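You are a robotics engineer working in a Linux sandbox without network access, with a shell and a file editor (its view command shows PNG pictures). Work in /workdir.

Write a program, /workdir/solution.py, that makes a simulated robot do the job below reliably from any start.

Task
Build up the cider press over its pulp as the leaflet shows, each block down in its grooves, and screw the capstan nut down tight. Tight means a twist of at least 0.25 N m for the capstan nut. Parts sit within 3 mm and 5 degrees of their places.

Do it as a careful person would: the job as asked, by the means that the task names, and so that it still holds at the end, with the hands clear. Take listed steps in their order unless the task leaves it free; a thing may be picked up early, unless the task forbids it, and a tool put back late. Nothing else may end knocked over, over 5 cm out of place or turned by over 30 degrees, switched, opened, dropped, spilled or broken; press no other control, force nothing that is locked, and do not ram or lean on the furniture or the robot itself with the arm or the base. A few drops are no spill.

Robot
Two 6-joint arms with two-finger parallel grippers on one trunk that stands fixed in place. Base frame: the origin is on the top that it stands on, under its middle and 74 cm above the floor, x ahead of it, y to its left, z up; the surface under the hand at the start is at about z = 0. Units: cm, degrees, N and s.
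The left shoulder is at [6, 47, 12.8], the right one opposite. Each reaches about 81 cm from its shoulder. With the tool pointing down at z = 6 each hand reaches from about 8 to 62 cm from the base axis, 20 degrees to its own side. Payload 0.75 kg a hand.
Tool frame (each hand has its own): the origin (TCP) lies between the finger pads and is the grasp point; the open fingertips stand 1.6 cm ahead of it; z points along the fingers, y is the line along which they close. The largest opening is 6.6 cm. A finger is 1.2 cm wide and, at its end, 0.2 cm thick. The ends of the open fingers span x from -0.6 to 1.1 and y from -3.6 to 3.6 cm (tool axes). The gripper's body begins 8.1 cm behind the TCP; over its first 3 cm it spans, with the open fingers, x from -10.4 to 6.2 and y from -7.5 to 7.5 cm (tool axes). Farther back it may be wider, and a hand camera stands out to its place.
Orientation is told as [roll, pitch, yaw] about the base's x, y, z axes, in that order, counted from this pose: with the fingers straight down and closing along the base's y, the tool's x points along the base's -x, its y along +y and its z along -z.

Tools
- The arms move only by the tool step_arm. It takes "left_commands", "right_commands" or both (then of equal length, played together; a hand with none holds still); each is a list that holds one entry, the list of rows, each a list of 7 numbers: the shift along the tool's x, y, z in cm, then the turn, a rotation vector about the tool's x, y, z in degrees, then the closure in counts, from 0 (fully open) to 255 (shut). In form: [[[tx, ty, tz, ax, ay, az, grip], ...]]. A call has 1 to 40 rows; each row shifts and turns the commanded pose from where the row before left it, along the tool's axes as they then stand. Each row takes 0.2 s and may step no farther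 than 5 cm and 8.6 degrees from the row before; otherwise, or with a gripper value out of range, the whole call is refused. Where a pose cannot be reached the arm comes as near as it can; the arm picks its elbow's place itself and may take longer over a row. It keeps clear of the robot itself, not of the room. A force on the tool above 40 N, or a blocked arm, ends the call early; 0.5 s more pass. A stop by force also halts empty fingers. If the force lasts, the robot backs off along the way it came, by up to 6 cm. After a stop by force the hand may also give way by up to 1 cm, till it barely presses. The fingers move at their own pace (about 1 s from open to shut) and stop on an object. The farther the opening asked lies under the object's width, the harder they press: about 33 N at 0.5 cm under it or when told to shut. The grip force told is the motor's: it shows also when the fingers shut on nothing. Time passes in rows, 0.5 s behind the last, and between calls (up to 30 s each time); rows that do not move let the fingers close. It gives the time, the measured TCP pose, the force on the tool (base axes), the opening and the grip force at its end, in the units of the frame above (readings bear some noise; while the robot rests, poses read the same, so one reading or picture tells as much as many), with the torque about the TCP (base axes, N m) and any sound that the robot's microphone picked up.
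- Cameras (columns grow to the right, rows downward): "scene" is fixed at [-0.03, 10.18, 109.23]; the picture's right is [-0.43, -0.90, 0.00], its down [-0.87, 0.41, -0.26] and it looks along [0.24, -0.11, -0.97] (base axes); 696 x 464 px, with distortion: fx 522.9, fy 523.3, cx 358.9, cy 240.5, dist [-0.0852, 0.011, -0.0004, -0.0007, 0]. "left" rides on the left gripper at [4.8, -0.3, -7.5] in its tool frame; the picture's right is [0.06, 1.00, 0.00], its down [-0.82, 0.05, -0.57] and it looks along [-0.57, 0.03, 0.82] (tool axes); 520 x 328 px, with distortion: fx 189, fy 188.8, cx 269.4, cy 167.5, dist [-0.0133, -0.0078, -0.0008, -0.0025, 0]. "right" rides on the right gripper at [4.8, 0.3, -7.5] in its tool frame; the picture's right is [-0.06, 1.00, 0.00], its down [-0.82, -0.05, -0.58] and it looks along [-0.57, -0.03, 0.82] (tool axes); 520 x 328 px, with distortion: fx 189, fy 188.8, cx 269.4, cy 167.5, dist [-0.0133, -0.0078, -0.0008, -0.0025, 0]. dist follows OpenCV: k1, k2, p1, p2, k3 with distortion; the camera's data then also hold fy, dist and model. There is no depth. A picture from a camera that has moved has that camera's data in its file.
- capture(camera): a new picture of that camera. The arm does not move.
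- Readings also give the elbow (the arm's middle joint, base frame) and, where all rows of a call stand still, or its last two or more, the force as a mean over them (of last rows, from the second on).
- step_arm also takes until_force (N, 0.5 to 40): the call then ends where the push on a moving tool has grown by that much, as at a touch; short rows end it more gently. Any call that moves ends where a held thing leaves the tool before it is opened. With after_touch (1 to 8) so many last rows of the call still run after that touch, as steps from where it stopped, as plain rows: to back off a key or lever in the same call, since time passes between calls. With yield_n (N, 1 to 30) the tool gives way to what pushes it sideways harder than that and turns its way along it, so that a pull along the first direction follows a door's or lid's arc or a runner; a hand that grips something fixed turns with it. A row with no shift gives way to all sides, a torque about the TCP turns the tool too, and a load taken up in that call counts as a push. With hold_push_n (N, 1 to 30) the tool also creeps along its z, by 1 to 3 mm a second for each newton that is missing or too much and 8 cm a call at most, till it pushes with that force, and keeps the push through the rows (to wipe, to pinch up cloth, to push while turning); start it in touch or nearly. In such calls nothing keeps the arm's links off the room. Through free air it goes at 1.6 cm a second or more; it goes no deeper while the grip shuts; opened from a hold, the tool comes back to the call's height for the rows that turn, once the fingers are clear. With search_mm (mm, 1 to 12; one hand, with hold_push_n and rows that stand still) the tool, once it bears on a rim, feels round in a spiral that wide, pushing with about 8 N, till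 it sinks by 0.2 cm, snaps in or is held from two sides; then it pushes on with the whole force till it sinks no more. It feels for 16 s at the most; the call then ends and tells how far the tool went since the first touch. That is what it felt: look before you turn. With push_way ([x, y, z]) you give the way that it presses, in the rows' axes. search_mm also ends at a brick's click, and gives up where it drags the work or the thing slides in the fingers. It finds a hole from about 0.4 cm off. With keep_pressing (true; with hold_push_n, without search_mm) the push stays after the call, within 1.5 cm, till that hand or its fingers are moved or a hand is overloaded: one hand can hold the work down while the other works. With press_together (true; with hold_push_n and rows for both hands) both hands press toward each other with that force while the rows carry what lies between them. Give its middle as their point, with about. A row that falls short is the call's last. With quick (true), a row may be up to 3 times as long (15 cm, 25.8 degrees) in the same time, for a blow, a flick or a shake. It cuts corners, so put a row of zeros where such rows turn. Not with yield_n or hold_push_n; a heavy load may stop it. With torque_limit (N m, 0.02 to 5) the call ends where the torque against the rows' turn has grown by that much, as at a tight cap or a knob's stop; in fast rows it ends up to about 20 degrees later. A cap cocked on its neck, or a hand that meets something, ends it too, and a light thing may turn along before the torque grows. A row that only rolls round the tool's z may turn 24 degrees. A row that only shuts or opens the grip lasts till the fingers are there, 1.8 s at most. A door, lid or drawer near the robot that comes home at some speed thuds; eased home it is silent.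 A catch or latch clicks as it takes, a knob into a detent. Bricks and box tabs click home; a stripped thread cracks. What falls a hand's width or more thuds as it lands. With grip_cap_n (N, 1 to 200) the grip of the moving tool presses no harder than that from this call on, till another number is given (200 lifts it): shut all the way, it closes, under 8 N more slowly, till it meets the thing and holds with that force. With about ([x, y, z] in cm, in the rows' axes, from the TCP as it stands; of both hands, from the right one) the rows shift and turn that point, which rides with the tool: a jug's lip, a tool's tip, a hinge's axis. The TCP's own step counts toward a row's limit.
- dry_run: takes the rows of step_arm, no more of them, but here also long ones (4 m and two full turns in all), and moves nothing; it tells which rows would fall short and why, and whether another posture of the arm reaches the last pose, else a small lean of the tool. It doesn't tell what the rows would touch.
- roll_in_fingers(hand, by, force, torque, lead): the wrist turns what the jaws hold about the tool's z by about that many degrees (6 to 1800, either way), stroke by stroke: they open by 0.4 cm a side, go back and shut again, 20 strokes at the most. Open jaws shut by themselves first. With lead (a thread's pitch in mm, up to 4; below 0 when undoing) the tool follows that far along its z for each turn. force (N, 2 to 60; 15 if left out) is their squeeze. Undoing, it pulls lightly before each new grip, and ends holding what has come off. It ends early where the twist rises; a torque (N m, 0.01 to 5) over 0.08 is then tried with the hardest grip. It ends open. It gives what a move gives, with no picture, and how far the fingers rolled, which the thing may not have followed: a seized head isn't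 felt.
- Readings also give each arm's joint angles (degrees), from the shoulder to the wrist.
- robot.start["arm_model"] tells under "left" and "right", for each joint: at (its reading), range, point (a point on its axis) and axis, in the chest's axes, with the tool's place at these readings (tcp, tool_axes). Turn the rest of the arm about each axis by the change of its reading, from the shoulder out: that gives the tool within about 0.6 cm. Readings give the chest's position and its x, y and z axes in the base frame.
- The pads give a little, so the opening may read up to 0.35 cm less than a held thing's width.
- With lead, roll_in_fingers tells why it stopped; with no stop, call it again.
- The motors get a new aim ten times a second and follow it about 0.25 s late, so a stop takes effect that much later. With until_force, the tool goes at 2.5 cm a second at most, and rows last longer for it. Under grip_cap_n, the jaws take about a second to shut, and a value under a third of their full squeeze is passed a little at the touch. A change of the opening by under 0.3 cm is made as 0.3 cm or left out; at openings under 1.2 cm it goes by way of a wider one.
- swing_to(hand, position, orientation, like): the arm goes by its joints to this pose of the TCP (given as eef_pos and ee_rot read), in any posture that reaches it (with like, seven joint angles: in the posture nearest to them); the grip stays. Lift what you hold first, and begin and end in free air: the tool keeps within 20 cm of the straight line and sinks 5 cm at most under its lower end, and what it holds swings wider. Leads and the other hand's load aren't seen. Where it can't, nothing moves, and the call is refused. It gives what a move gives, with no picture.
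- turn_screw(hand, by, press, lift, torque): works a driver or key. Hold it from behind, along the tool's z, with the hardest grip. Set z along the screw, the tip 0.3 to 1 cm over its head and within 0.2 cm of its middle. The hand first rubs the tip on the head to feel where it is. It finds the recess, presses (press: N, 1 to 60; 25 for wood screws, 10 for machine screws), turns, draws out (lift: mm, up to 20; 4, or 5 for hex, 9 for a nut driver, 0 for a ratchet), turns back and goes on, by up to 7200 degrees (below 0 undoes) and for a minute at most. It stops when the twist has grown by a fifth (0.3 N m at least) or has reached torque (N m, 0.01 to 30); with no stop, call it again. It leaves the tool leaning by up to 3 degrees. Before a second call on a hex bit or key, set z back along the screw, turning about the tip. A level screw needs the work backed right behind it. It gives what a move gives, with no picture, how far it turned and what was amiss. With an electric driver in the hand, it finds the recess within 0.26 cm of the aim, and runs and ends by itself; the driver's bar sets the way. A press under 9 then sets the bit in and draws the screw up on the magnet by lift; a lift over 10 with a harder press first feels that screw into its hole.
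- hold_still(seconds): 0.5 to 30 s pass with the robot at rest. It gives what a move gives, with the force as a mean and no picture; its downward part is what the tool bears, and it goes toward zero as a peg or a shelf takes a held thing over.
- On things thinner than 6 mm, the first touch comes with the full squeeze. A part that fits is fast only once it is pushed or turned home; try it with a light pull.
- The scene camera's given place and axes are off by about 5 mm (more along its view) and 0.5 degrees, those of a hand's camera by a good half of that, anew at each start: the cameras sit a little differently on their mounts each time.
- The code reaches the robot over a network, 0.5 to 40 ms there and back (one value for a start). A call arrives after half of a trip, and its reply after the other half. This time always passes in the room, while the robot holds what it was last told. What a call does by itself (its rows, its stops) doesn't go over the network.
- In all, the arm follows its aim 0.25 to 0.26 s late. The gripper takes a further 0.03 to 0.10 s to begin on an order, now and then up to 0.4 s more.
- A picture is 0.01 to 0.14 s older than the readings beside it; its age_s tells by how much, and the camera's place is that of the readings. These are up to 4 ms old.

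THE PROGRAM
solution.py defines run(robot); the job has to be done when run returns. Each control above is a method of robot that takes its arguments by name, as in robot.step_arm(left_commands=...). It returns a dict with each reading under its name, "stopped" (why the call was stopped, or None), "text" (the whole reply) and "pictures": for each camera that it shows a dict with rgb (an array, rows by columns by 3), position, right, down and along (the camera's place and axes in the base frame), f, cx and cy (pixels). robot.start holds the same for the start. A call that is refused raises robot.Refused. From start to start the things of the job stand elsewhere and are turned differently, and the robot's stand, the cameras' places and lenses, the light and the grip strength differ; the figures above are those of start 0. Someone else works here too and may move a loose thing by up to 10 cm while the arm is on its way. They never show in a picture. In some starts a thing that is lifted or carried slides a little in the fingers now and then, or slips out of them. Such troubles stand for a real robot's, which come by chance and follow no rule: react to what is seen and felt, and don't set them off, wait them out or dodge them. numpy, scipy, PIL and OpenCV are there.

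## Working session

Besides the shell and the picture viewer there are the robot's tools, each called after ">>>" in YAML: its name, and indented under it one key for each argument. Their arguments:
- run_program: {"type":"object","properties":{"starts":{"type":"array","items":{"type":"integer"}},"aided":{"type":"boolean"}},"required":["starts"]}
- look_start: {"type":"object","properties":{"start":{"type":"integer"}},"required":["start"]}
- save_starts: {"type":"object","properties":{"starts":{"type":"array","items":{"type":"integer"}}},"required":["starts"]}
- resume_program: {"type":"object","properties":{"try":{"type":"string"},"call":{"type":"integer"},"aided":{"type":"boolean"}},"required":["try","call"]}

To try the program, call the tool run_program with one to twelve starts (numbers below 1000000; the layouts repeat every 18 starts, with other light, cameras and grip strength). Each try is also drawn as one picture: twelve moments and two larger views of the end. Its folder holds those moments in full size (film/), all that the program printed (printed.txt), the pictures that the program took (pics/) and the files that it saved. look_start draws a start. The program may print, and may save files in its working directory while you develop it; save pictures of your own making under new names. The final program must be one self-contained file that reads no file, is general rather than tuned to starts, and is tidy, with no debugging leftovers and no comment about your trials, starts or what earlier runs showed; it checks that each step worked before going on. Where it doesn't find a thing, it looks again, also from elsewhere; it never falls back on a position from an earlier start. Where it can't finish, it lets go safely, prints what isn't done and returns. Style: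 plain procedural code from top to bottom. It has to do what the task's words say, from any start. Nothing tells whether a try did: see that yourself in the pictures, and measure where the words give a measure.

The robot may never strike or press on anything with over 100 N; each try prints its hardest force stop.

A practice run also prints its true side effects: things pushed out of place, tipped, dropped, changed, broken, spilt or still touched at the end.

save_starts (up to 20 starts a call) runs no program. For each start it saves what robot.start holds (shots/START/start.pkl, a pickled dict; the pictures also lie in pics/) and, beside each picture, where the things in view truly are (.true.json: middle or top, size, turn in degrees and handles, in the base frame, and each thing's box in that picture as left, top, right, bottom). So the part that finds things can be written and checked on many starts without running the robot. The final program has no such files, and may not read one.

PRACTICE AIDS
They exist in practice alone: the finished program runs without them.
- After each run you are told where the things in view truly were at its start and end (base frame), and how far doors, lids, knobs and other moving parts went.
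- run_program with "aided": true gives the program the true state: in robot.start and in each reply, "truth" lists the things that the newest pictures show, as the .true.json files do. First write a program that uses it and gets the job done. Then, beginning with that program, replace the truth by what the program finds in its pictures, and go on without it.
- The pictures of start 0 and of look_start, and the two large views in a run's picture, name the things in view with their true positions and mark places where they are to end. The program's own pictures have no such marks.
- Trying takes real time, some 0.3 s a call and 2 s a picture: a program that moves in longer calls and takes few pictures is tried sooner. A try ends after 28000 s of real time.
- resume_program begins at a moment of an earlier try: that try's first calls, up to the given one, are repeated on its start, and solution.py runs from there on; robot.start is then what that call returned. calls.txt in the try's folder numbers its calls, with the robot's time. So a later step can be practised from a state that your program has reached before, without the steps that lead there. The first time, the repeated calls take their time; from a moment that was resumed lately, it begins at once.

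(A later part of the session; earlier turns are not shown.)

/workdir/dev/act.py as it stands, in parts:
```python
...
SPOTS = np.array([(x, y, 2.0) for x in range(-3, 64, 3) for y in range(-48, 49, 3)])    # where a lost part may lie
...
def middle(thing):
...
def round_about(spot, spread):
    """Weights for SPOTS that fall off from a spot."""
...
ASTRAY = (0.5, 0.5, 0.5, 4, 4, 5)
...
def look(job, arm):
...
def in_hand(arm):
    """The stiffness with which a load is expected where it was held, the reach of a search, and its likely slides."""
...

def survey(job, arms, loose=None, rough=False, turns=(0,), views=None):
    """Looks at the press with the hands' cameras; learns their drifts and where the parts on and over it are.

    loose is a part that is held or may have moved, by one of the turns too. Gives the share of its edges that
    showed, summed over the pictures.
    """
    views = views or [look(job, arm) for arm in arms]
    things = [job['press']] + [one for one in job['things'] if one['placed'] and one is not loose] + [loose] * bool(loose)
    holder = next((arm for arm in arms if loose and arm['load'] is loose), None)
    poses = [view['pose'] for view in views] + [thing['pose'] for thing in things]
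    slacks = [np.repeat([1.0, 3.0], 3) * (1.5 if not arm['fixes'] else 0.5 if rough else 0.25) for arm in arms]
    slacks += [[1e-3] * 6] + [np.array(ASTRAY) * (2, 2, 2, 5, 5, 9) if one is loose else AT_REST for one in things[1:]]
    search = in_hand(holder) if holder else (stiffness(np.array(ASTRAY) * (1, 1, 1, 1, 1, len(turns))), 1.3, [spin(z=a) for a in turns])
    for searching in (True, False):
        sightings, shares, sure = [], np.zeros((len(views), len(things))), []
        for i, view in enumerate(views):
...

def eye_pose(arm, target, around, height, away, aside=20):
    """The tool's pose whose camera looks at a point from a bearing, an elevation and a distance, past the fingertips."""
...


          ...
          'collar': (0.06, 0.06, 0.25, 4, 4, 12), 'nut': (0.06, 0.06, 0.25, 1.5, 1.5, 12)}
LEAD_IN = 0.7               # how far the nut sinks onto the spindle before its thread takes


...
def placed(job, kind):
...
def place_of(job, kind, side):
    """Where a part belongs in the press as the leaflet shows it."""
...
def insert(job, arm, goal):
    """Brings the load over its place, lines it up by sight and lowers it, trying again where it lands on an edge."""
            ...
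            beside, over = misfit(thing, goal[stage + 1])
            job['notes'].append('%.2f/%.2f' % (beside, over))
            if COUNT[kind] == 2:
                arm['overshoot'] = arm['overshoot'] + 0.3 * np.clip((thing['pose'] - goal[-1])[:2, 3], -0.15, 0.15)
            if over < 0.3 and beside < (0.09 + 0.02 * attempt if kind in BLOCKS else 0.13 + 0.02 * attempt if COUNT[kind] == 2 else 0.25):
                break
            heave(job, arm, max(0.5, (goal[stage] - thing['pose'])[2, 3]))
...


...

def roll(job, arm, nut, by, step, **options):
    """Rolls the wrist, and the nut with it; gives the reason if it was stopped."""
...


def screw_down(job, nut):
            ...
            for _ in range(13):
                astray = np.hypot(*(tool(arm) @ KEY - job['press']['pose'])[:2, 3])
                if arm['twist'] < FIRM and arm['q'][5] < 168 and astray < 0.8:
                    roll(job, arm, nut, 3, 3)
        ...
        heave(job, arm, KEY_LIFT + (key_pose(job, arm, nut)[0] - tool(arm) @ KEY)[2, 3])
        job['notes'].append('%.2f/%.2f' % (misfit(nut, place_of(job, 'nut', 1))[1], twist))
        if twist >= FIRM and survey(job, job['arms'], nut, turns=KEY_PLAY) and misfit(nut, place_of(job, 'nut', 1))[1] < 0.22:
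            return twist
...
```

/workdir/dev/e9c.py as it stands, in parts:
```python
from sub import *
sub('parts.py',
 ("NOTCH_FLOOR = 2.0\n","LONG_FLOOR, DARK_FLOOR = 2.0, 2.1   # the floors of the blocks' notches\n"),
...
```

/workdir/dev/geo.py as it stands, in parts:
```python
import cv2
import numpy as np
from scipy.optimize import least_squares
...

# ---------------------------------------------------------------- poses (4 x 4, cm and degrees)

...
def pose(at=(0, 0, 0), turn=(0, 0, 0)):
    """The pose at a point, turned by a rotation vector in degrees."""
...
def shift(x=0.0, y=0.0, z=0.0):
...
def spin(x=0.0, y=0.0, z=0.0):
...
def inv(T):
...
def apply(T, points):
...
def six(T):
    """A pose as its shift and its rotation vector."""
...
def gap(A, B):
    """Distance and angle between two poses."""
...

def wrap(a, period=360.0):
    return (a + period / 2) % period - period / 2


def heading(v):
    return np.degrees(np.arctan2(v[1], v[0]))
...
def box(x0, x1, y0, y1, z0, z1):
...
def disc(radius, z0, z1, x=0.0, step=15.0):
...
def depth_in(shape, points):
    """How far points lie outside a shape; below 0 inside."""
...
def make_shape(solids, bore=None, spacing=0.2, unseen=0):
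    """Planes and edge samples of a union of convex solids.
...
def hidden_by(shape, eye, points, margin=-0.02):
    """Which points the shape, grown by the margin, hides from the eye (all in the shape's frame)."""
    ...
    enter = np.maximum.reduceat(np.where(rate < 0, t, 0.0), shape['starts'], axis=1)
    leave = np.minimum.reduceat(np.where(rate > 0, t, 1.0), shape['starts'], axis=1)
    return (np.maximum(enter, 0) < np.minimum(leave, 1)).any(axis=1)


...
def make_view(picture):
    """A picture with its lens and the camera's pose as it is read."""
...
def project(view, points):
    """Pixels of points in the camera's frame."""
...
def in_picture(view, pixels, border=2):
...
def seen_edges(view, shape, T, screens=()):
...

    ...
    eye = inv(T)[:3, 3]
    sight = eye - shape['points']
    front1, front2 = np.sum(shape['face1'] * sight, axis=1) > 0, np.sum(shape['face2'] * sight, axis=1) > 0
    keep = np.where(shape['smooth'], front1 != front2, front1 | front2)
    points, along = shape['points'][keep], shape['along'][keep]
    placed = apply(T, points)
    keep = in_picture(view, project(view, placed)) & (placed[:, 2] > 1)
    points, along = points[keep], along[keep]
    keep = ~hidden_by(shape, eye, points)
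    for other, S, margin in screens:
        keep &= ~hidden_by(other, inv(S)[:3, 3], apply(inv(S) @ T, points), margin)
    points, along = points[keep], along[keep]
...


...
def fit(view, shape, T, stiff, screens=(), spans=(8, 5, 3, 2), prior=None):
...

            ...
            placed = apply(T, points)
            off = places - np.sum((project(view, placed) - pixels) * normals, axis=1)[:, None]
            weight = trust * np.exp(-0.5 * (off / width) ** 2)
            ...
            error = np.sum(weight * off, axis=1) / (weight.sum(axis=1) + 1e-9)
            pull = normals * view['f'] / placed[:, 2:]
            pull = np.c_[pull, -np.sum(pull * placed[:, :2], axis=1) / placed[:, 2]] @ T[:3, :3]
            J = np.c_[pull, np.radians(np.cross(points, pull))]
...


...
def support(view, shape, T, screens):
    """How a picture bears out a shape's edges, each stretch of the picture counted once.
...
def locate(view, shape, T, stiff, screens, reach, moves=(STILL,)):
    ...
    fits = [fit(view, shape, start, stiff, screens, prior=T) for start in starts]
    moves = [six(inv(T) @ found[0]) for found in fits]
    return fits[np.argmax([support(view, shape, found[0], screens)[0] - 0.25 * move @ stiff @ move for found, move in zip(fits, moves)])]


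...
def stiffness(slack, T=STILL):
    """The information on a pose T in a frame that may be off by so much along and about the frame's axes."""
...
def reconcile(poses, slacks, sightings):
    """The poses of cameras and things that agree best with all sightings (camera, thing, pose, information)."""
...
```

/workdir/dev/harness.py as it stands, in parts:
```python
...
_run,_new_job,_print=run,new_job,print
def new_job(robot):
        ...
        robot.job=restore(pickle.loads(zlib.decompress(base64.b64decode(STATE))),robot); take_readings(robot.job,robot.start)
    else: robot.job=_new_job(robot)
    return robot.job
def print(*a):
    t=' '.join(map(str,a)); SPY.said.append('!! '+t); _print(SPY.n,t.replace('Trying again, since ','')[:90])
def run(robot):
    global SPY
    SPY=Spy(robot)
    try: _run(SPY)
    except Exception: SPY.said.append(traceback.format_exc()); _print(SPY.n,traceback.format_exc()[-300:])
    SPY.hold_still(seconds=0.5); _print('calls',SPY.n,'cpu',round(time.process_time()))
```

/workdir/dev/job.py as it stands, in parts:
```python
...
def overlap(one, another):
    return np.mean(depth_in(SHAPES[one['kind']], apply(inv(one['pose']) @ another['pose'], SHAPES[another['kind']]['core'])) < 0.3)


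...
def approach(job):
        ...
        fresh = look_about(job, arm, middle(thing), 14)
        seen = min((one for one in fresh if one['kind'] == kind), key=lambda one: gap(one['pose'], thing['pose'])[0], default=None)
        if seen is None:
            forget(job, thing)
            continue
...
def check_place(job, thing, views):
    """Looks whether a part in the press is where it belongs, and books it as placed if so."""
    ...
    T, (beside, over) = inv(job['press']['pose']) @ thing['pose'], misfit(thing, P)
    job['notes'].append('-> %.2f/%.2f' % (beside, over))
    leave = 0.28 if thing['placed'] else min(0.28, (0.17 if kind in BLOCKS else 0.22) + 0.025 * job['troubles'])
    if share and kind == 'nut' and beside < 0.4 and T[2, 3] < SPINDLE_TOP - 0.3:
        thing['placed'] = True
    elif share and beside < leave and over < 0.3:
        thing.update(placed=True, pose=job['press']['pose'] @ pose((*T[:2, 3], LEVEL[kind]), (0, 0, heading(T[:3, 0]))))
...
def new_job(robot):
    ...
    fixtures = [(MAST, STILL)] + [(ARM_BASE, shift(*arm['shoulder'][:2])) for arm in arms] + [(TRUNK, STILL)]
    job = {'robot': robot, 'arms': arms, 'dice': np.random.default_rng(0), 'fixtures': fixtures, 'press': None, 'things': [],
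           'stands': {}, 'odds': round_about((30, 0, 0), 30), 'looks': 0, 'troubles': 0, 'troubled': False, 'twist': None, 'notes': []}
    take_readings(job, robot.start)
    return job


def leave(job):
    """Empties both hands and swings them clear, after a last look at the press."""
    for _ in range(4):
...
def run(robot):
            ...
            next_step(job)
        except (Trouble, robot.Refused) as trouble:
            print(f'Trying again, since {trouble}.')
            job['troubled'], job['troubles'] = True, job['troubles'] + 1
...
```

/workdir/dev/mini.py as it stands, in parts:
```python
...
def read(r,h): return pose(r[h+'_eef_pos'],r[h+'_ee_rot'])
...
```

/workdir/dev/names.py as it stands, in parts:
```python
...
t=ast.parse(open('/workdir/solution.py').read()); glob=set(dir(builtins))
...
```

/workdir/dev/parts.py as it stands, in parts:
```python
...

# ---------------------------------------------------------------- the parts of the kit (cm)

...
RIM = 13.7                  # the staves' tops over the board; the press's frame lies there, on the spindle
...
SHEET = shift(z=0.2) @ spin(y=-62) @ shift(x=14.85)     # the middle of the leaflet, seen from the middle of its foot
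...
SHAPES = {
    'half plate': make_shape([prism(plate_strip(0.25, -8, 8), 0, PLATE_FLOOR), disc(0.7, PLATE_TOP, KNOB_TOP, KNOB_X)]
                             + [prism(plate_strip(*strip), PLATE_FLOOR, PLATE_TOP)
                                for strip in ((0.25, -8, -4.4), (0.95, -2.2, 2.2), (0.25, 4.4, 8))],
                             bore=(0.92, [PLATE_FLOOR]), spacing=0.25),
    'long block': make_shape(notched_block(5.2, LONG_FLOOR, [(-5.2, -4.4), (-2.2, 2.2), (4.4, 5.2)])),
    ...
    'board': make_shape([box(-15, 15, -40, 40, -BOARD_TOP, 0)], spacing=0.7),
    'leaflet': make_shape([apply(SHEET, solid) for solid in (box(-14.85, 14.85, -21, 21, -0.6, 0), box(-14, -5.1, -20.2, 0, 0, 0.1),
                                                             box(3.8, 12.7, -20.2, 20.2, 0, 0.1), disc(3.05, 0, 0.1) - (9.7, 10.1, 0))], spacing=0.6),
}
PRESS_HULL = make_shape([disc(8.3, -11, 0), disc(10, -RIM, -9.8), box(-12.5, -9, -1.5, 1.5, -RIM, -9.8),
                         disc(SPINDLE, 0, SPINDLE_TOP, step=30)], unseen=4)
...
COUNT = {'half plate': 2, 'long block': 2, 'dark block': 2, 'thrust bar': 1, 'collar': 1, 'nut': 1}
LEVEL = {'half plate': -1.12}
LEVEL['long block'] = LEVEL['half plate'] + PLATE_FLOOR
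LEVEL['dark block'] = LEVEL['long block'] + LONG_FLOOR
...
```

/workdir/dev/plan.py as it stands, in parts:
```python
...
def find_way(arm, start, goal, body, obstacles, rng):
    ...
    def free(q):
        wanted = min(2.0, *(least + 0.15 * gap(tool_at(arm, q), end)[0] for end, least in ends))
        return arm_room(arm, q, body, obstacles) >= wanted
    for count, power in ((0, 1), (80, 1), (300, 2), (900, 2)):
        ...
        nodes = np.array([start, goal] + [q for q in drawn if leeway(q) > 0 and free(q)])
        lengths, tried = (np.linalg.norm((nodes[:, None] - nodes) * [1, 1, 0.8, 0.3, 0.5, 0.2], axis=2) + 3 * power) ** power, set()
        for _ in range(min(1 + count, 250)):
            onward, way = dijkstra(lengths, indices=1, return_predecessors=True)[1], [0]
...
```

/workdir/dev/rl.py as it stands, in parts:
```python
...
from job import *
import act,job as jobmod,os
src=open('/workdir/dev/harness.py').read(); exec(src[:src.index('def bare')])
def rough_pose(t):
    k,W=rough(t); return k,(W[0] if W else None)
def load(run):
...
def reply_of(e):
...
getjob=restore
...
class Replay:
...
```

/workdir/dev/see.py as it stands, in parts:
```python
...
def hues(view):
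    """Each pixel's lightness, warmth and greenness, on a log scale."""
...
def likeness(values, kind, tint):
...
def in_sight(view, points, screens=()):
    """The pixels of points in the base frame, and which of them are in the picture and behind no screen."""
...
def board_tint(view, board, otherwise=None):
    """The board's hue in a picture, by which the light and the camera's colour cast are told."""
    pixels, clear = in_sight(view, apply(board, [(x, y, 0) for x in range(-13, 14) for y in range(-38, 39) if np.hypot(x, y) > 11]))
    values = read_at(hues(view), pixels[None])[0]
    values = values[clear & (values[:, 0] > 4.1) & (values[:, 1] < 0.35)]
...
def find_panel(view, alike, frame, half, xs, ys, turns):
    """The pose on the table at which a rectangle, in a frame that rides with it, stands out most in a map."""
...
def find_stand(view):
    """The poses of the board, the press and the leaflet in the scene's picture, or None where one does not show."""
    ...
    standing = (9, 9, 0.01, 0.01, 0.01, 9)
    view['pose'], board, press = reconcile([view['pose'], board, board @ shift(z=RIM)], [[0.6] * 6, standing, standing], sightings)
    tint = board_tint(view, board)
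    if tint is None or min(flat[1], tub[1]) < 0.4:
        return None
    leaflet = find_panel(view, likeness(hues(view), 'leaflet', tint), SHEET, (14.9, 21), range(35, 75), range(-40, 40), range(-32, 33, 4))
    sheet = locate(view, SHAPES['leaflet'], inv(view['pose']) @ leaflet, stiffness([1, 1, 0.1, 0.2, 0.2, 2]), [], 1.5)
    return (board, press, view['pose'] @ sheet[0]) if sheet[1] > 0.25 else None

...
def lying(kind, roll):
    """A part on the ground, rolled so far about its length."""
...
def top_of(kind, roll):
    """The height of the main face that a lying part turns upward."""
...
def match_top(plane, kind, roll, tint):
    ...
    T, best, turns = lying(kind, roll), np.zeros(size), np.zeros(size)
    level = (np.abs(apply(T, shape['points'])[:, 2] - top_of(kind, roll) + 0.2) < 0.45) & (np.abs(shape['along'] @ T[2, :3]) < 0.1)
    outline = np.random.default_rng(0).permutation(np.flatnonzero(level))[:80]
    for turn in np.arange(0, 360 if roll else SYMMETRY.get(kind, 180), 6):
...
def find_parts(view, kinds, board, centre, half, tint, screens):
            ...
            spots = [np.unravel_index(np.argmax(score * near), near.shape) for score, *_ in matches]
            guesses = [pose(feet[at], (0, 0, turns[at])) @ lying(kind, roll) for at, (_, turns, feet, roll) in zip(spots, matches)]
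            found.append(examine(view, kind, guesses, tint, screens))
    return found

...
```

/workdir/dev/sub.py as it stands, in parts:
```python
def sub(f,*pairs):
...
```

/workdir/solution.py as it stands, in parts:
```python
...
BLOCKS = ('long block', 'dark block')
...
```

```bash
cd /workdir/dev; export OPENBLAS_NUM_THREADS=1; python3 - <<'E'
from sub import *
import re
sub('geo.py',('''def wrap(a, period=360.0):
    return (a + period / 2) % period - period / 2


''',''),
("import cv2\n",'''"""Builds up the cider press and screws its capstan nut down tight.

The parts are found by matching their edges in the pictures. One hand takes each part and brings it over its place
while the other hand's camera watches, since the arms' own readings are too coarse for the grooves. The nut is then
turned down with the fingers set between its wings. Lengths are in cm and angles in degrees.
"""
import cv2
'''),
("poses (4 x 4, cm and degrees)","poses, as 4 x 4 matrices"),
("    leave = np.minimum.reduceat","    depart = np.minimum.reduceat"),("np.minimum(leave, 1)","np.minimum(depart, 1)"),
("    sight = eye - shape['points']\n","    rays = eye - shape['points']\n"),
("np.sum(shape['face1'] * sight, axis=1) > 0, np.sum(shape['face2'] * sight, axis=1) > 0","np.sum(shape['face1'] * rays, axis=1) > 0, np.sum(shape['face2'] * rays, axis=1) > 0"),
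("""    placed = apply(T, points)
    keep = in_picture(view, project(view, placed)) & (placed[:, 2] > 1)
""","""    seen = apply(T, points)
    keep = in_picture(view, project(view, seen)) & (seen[:, 2] > 1)
"""),
("""    for other, S, margin in screens:
        keep &= ~hidden_by(other,""","""    for screen, S, margin in screens:
        keep &= ~hidden_by(screen,"""),
("            placed = apply(T, points)\n","            seen = apply(T, points)\n"),
("project(view, placed) - pixels","project(view, seen) - pixels"),
("view['f'] / placed[:, 2:]","view['f'] / seen[:, 2:]"),
("pull * placed[:, :2], axis=1) / placed[:, 2]","pull * seen[:, :2], axis=1) / seen[:, 2]"),
("""    moves = [six(inv(T) @ found[0]) for found in fits]
    return fits[np.argmax([support(view, shape, found[0], screens)[0] - 0.25 * move @ stiff @ move for found, move in zip(fits, moves)])]
""","""    strains = [0.25 * move @ stiff @ move for move in (six(inv(T) @ found[0]) for found in fits)]
    return fits[np.argmax(np.array([support(view, shape, found[0], screens)[0] for found in fits]) - strains)]
"""))
sub('parts.py',("""    'leaflet': make_shape([apply(SHEET, solid) for solid in (box(-14.85, 14.85, -21, 21, -0.6, 0), box(-14, -5.1, -20.2, 0, 0, 0.1),
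                                                             box(3.8, 12.7, -20.2, 20.2, 0, 0.1), disc(3.05, 0, 0.1) - (9.7, 10.1, 0))], spacing=0.6),
""","""    'leaflet': make_shape([apply(SHEET, solid) for solid in (
        box(-14.85, 14.85, -21, 21, -0.6, 0), box(-14, -5.1, -20.2, 0, 0, 0.1),
        box(3.8, 12.7, -20.2, 20.2, 0, 0.1), disc(3.05, 0, 0.1) - (9.7, 10.1, 0))], spacing=0.6),
"""),("the parts of the kit (cm)","the parts of the kit"),
("LEVEL = {'half plate': -1.12}\n","LEVEL = {'half plate': -1.12}       # the height of each part's underside in the press, in the leaflet's order\n"))
sub('plan.py',("        wanted = min(2.0,","        needed = min(2.0,"),("obstacles) >= wanted","obstacles) >= needed"),
("""        lengths, tried = (np.linalg.norm((nodes[:, None] - nodes) * [1, 1, 0.8, 0.3, 0.5, 0.2], axis=2) + 3 * power) ** power, set()
""","""        lengths = (np.linalg.norm((nodes[:, None] - nodes) * [1, 1, 0.8, 0.3, 0.5, 0.2], axis=2) + 3 * power) ** power
        tried = set()
"""))
s=open('act.py').read(); a=s.index('def survey('); b=s.index('def eye_pose(')
s=s[:a]+re.sub(r'\bloose\b','mover',s[a:b])+s[b:]
s=s.replace('def roll(job','def roll_wrist(job').replace(' roll(job, arm',' roll_wrist(job, arm')
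open('act.py','w').write(s)
sub('act.py',("LEAD_IN = 0.7               # how far the nut sinks onto the spindle before its thread takes\n",""),
("            job['notes'].append('%.2f/%.2f' % (beside, over))\n",""),
("        job['notes'].append('%.2f/%.2f' % (misfit(nut, place_of(job, 'nut', 1))[1], twist))\n",""),
("                astray = np.hypot","                off_axis = np.hypot"),("and astray < 0.8","and off_axis < 0.8"),
("""            if over < 0.3 and beside < (0.09 + 0.02 * attempt if kind in BLOCKS else 0.13 + 0.02 * attempt if COUNT[kind] == 2 else 0.25):
""","""            allowed = (0.09 if kind in BLOCKS else 0.13) + 0.02 * attempt if COUNT[kind] == 2 else 0.25
            if over < 0.3 and beside < allowed:
"""),
("""    search = in_hand(holder) if holder else (stiffness(np.array(ASTRAY) * (1, 1, 1, 1, 1, len(turns))), 1.3, [spin(z=a) for a in turns])
""","""    unheld = stiffness(np.array(ASTRAY) * (1, 1, 1, 1, 1, len(turns))), 1.3, [spin(z=a) for a in turns]
    search = in_hand(holder) if holder else unheld
"""))
sub('job.py',("    job['notes'].append('-> %.2f/%.2f' % (beside, over))\n",""),(", 'twist': None, 'notes': []}",", 'twist': None}"),
("    leave = 0.28 if","    allowed = 0.28 if"),("beside < leave and","beside < allowed and"),
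("Empties both hands and swings them clear, after a last look at the press.","Empties both hands and swings them clear."),
("""    job = {'robot': robot, 'arms': arms, 'dice': np.random.default_rng(0), 'fixtures': fixtures, 'press': None, 'things': [],
           'stands': {}, 'odds': round_about((30, 0, 0), 30), 'looks': 0, 'troubles': 0, 'troubled': False, 'twist': None}
""","""    job = {'robot': robot, 'arms': arms, 'dice': np.random.default_rng(0),
           'fixtures': fixtures, 'press': None, 'things': [], 'stands': {},
           'odds': round_about((30, 0, 0), 30),     # how likely a lost part is to lie at each of SPOTS
           'looks': 0, 'troubles': 0, 'troubled': False, 'twist': None}
"""),
("        except (Trouble, robot.Refused) as trouble:\n            print(f'Trying","        except (Trouble, robot.Refused, np.linalg.LinAlgError) as trouble:\n            print(f'Trying"))
sub('harness.py',("    else: robot.job=_new_job(robot)\n    return robot.job\n","""    else: robot.job=_new_job(robot)
    robot.job['notes']=[]
    return robot.job
_misfit=misfit
def misfit(thing,P):
    import sys
    r=_misfit(thing,P); who=sys._getframe(1).f_code.co_name
    if 'SPY' in globals() and SPY.job: SPY.job['notes'].append(('-> ' if who=='check_place' else '')+'%.2f/%.2f'%r)
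    return r
"""))
sub('rl.py',("import act,job as jobmod,os\n","import act,job as jobmod,os\ndef wrap(a,period=360.0): return (a+period/2)%period-period/2\n"))
E
python3 build.py geo kin parts see plan act job; python3 names.py | grep -v " [xyk]$\|solid$"; awk '{ if (length>130) print FILENAME":"FNR": "length }' ../solution.py; wc ../solution.py; python3 -c "
import sys; sys.path.insert(0,'/workdir'); import solution"; grep -n "#" ../solution.py | grep -v "# -----" | cut -c1-170
```

```text
unused {'run'}
../solution.py:507: 132
../solution.py:534: 131
../solution.py:538: 138
../solution.py:579: 131
../solution.py:633: 131
../solution.py:1636: 131
../solution.py:1798: 131
 1965 13278 99487 ../solution.py
157:PAD = 60                    # pixels round the edge maps
413:STAND = 1.0                 # the height of the stands under the bar and the collar
414:RIM = 13.7                  # the staves' tops over the board; the press's frame lies there, on the spindle
417:GROOVE = 3.3                # from the spindle to the middle of a block
418:LONG_FLOOR, DARK_FLOOR = 2.0, 2.1   # the floors of the blocks' notches
419:SHEET = shift(z=0.2) @ spin(y=-62) @ shift(x=14.85)     # the middle of the leaflet, seen from the middle of its foot
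457:TRUNK = make_shape([disc(4, 0, 70, step=45)], unseen=1)     # the room that the arms are kept out of
462:LEVEL = {'half plate': -1.12}       # the height of each part's underside in the press, in the leaflet's order
472:# a part's lightness, warmth and greenness beside the board's, and how much they vary
479:FOUND = 0.28                # the least score of a part that counts as found
655:PINCH = shift(0.35, 0, 1.0)     # the middle of the pads, in the tool's frame
660:MEETING_SPACE = (17, -24, 9), (42, 24, 24)      # where both hands reach
661:SHOULDER_ROOM = 12                              # nearer to its own shoulder, the robot may hold a gripper off
938:DEAD_BAND = np.array([0.15, 0.85, 0.45, 0.2, 0.3, 0.22])    # degrees by which friction holds each joint back
939:TOO_LITTLE = np.array([0.05, 0.1, 0.1, 0.1, 0.1, 0.2])      # degrees that are not worth moving a joint for
942:SPOTS = np.array([(x, y, 2.0) for x in range(-3, 64, 3) for y in range(-48, 49, 3)])    # where a lost part may lie
1119:IN_HAND = (0.35, 0.15, 0.35, 3, 9, 3)       # how far a load may have slid, along and about the axes of the pads
1122:SHOWS = 0.33                                # the least share of a thing's edges that counts as seen
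1327:# how closely a part is lined up over its place, along and about its own axes
1487:KEY = shift(z=1.0)          # on the axis that the wrist rolls about, level with the pads
1488:KEY_WIDE, KEY_SNUG = 4.3, 3.9       # the opening for going between the wings, and for turning them
1490:KEY_PLAY = (0, -18, 18, -36, 36)    # degrees by which the nut may have turned more or less than the wrist
1491:FIRM = 0.6                  # N m: well over the twist asked for, since the reading holds the wrist's friction too
1565:TABLE = (30, 0, 2), (33, 55, 7)     # the middle and half the size of the space that is searched from overhead
1566:STRAYING = 49                       # along the board from its middle: what lies farther off is none of the kit
1934:           'odds': round_about((30, 0, 0), 30),     # how likely a lost part is to lie at each of SPOTS
```

```bash
cd /workdir/dev; export OPENBLAS_NUM_THREADS=1; python3 - <<'E'
from sub import *
sub('see.py',("""    pixels, clear = in_sight(view, apply(board, [(x, y, 0) for x in range(-13, 14) for y in range(-38, 39) if np.hypot(x, y) > 11]))
""","""    beside_press = [(x, y, 0) for x in range(-13, 14) for y in range(-38, 39) if np.hypot(x, y) > 11]
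    pixels, clear = in_sight(view, apply(board, beside_press))
"""),
("""    view['pose'], board, press = reconcile([view['pose'], board, board @ shift(z=RIM)], [[0.6] * 6, standing, standing], sightings)
""","""    view['pose'], board, press = reconcile([view['pose'], board, board @ shift(z=RIM)],
                                           [[0.6] * 6, standing, standing], sightings)
"""),
("""    leaflet = find_panel(view, likeness(hues(view), 'leaflet', tint), SHEET, (14.9, 21), range(35, 75), range(-40, 40), range(-32, 33, 4))
""","""    leaflet = find_panel(view, likeness(hues(view), 'leaflet', tint), SHEET, (14.9, 21),
                         range(35, 75), range(-40, 40), range(-32, 33, 4))
"""),
("""    level = (np.abs(apply(T, shape['points'])[:, 2] - top_of(kind, roll) + 0.2) < 0.45) & (np.abs(shape['along'] @ T[2, :3]) < 0.1)
""","""    level = np.abs(apply(T, shape['points'])[:, 2] - top_of(kind, roll) + 0.2) < 0.45
    level &= np.abs(shape['along'] @ T[2, :3]) < 0.1
"""),
("""            guesses = [pose(feet[at], (0, 0, turns[at])) @ lying(kind, roll) for at, (_, turns, feet, roll) in zip(spots, matches)]
""","""            guesses = [pose(feet[at], (0, 0, turns[at])) @ lying(kind, roll)
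                       for at, (_, turns, feet, roll) in zip(spots, matches)]
"""))
sub('job.py',("""    return np.mean(depth_in(SHAPES[one['kind']], apply(inv(one['pose']) @ another['pose'], SHAPES[another['kind']]['core'])) < 0.3)
""","""    core = apply(inv(one['pose']) @ another['pose'], SHAPES[another['kind']]['core'])
    return np.mean(depth_in(SHAPES[one['kind']], core) < 0.3)
"""),
("""        seen = min((one for one in fresh if one['kind'] == kind), key=lambda one: gap(one['pose'], thing['pose'])[0], default=None)
""","""        seen = min((one for one in fresh if one['kind'] == kind),
                   key=lambda one: gap(one['pose'], thing['pose'])[0], default=None)
"""))
E
python3 build.py geo kin parts see plan act job; python3 names.py | grep -v " [xyk]$\|solid$"; awk '{ if (length>130) print FILENAME":"FNR": "length }' ../solution.py; cp ../solution.py old/v1_solution.py; mkdir -p old/v1; cp geo.py kin.py parts.py see.py plan.py act.py job.py harness.py old/v1/
cat > c28.py <<'E'
from rl import *
L=load('027:98')
e=next(e for e in L if e['call']=='capture' and e['args']['camera']=='scene'); v=make_view(reply_of(e)['pictures']['scene']); s=find_stand(v); print([T[:3,3].round(1) for T in s])
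for n in (29,193,387):
    j=getjob(L[n]['job']); j['robot']=Replay(L[n:n+2]); t=min((t for t in j['things'] if not t['placed']),key=lambda t:np.hypot(*(middle(t)-j['press']['pose'][:3,3])[:2]))
    try: check_place(j,t,[look(j,a) for a in j['arms']]); print(n,t['kind'],'placed')
    except Trouble as x: print(n,x)
E
python3 c28.py
```

```text
unused {'run'}
[array([33.5, -0. ,  1.1]), array([33.6,  0. , 14.8]), array([53.2,  6.9,  0.1])]
29 half plate placed
193 the dark block lies 0.2 cm beside and 0.1 cm over its place
387 collar placed
```

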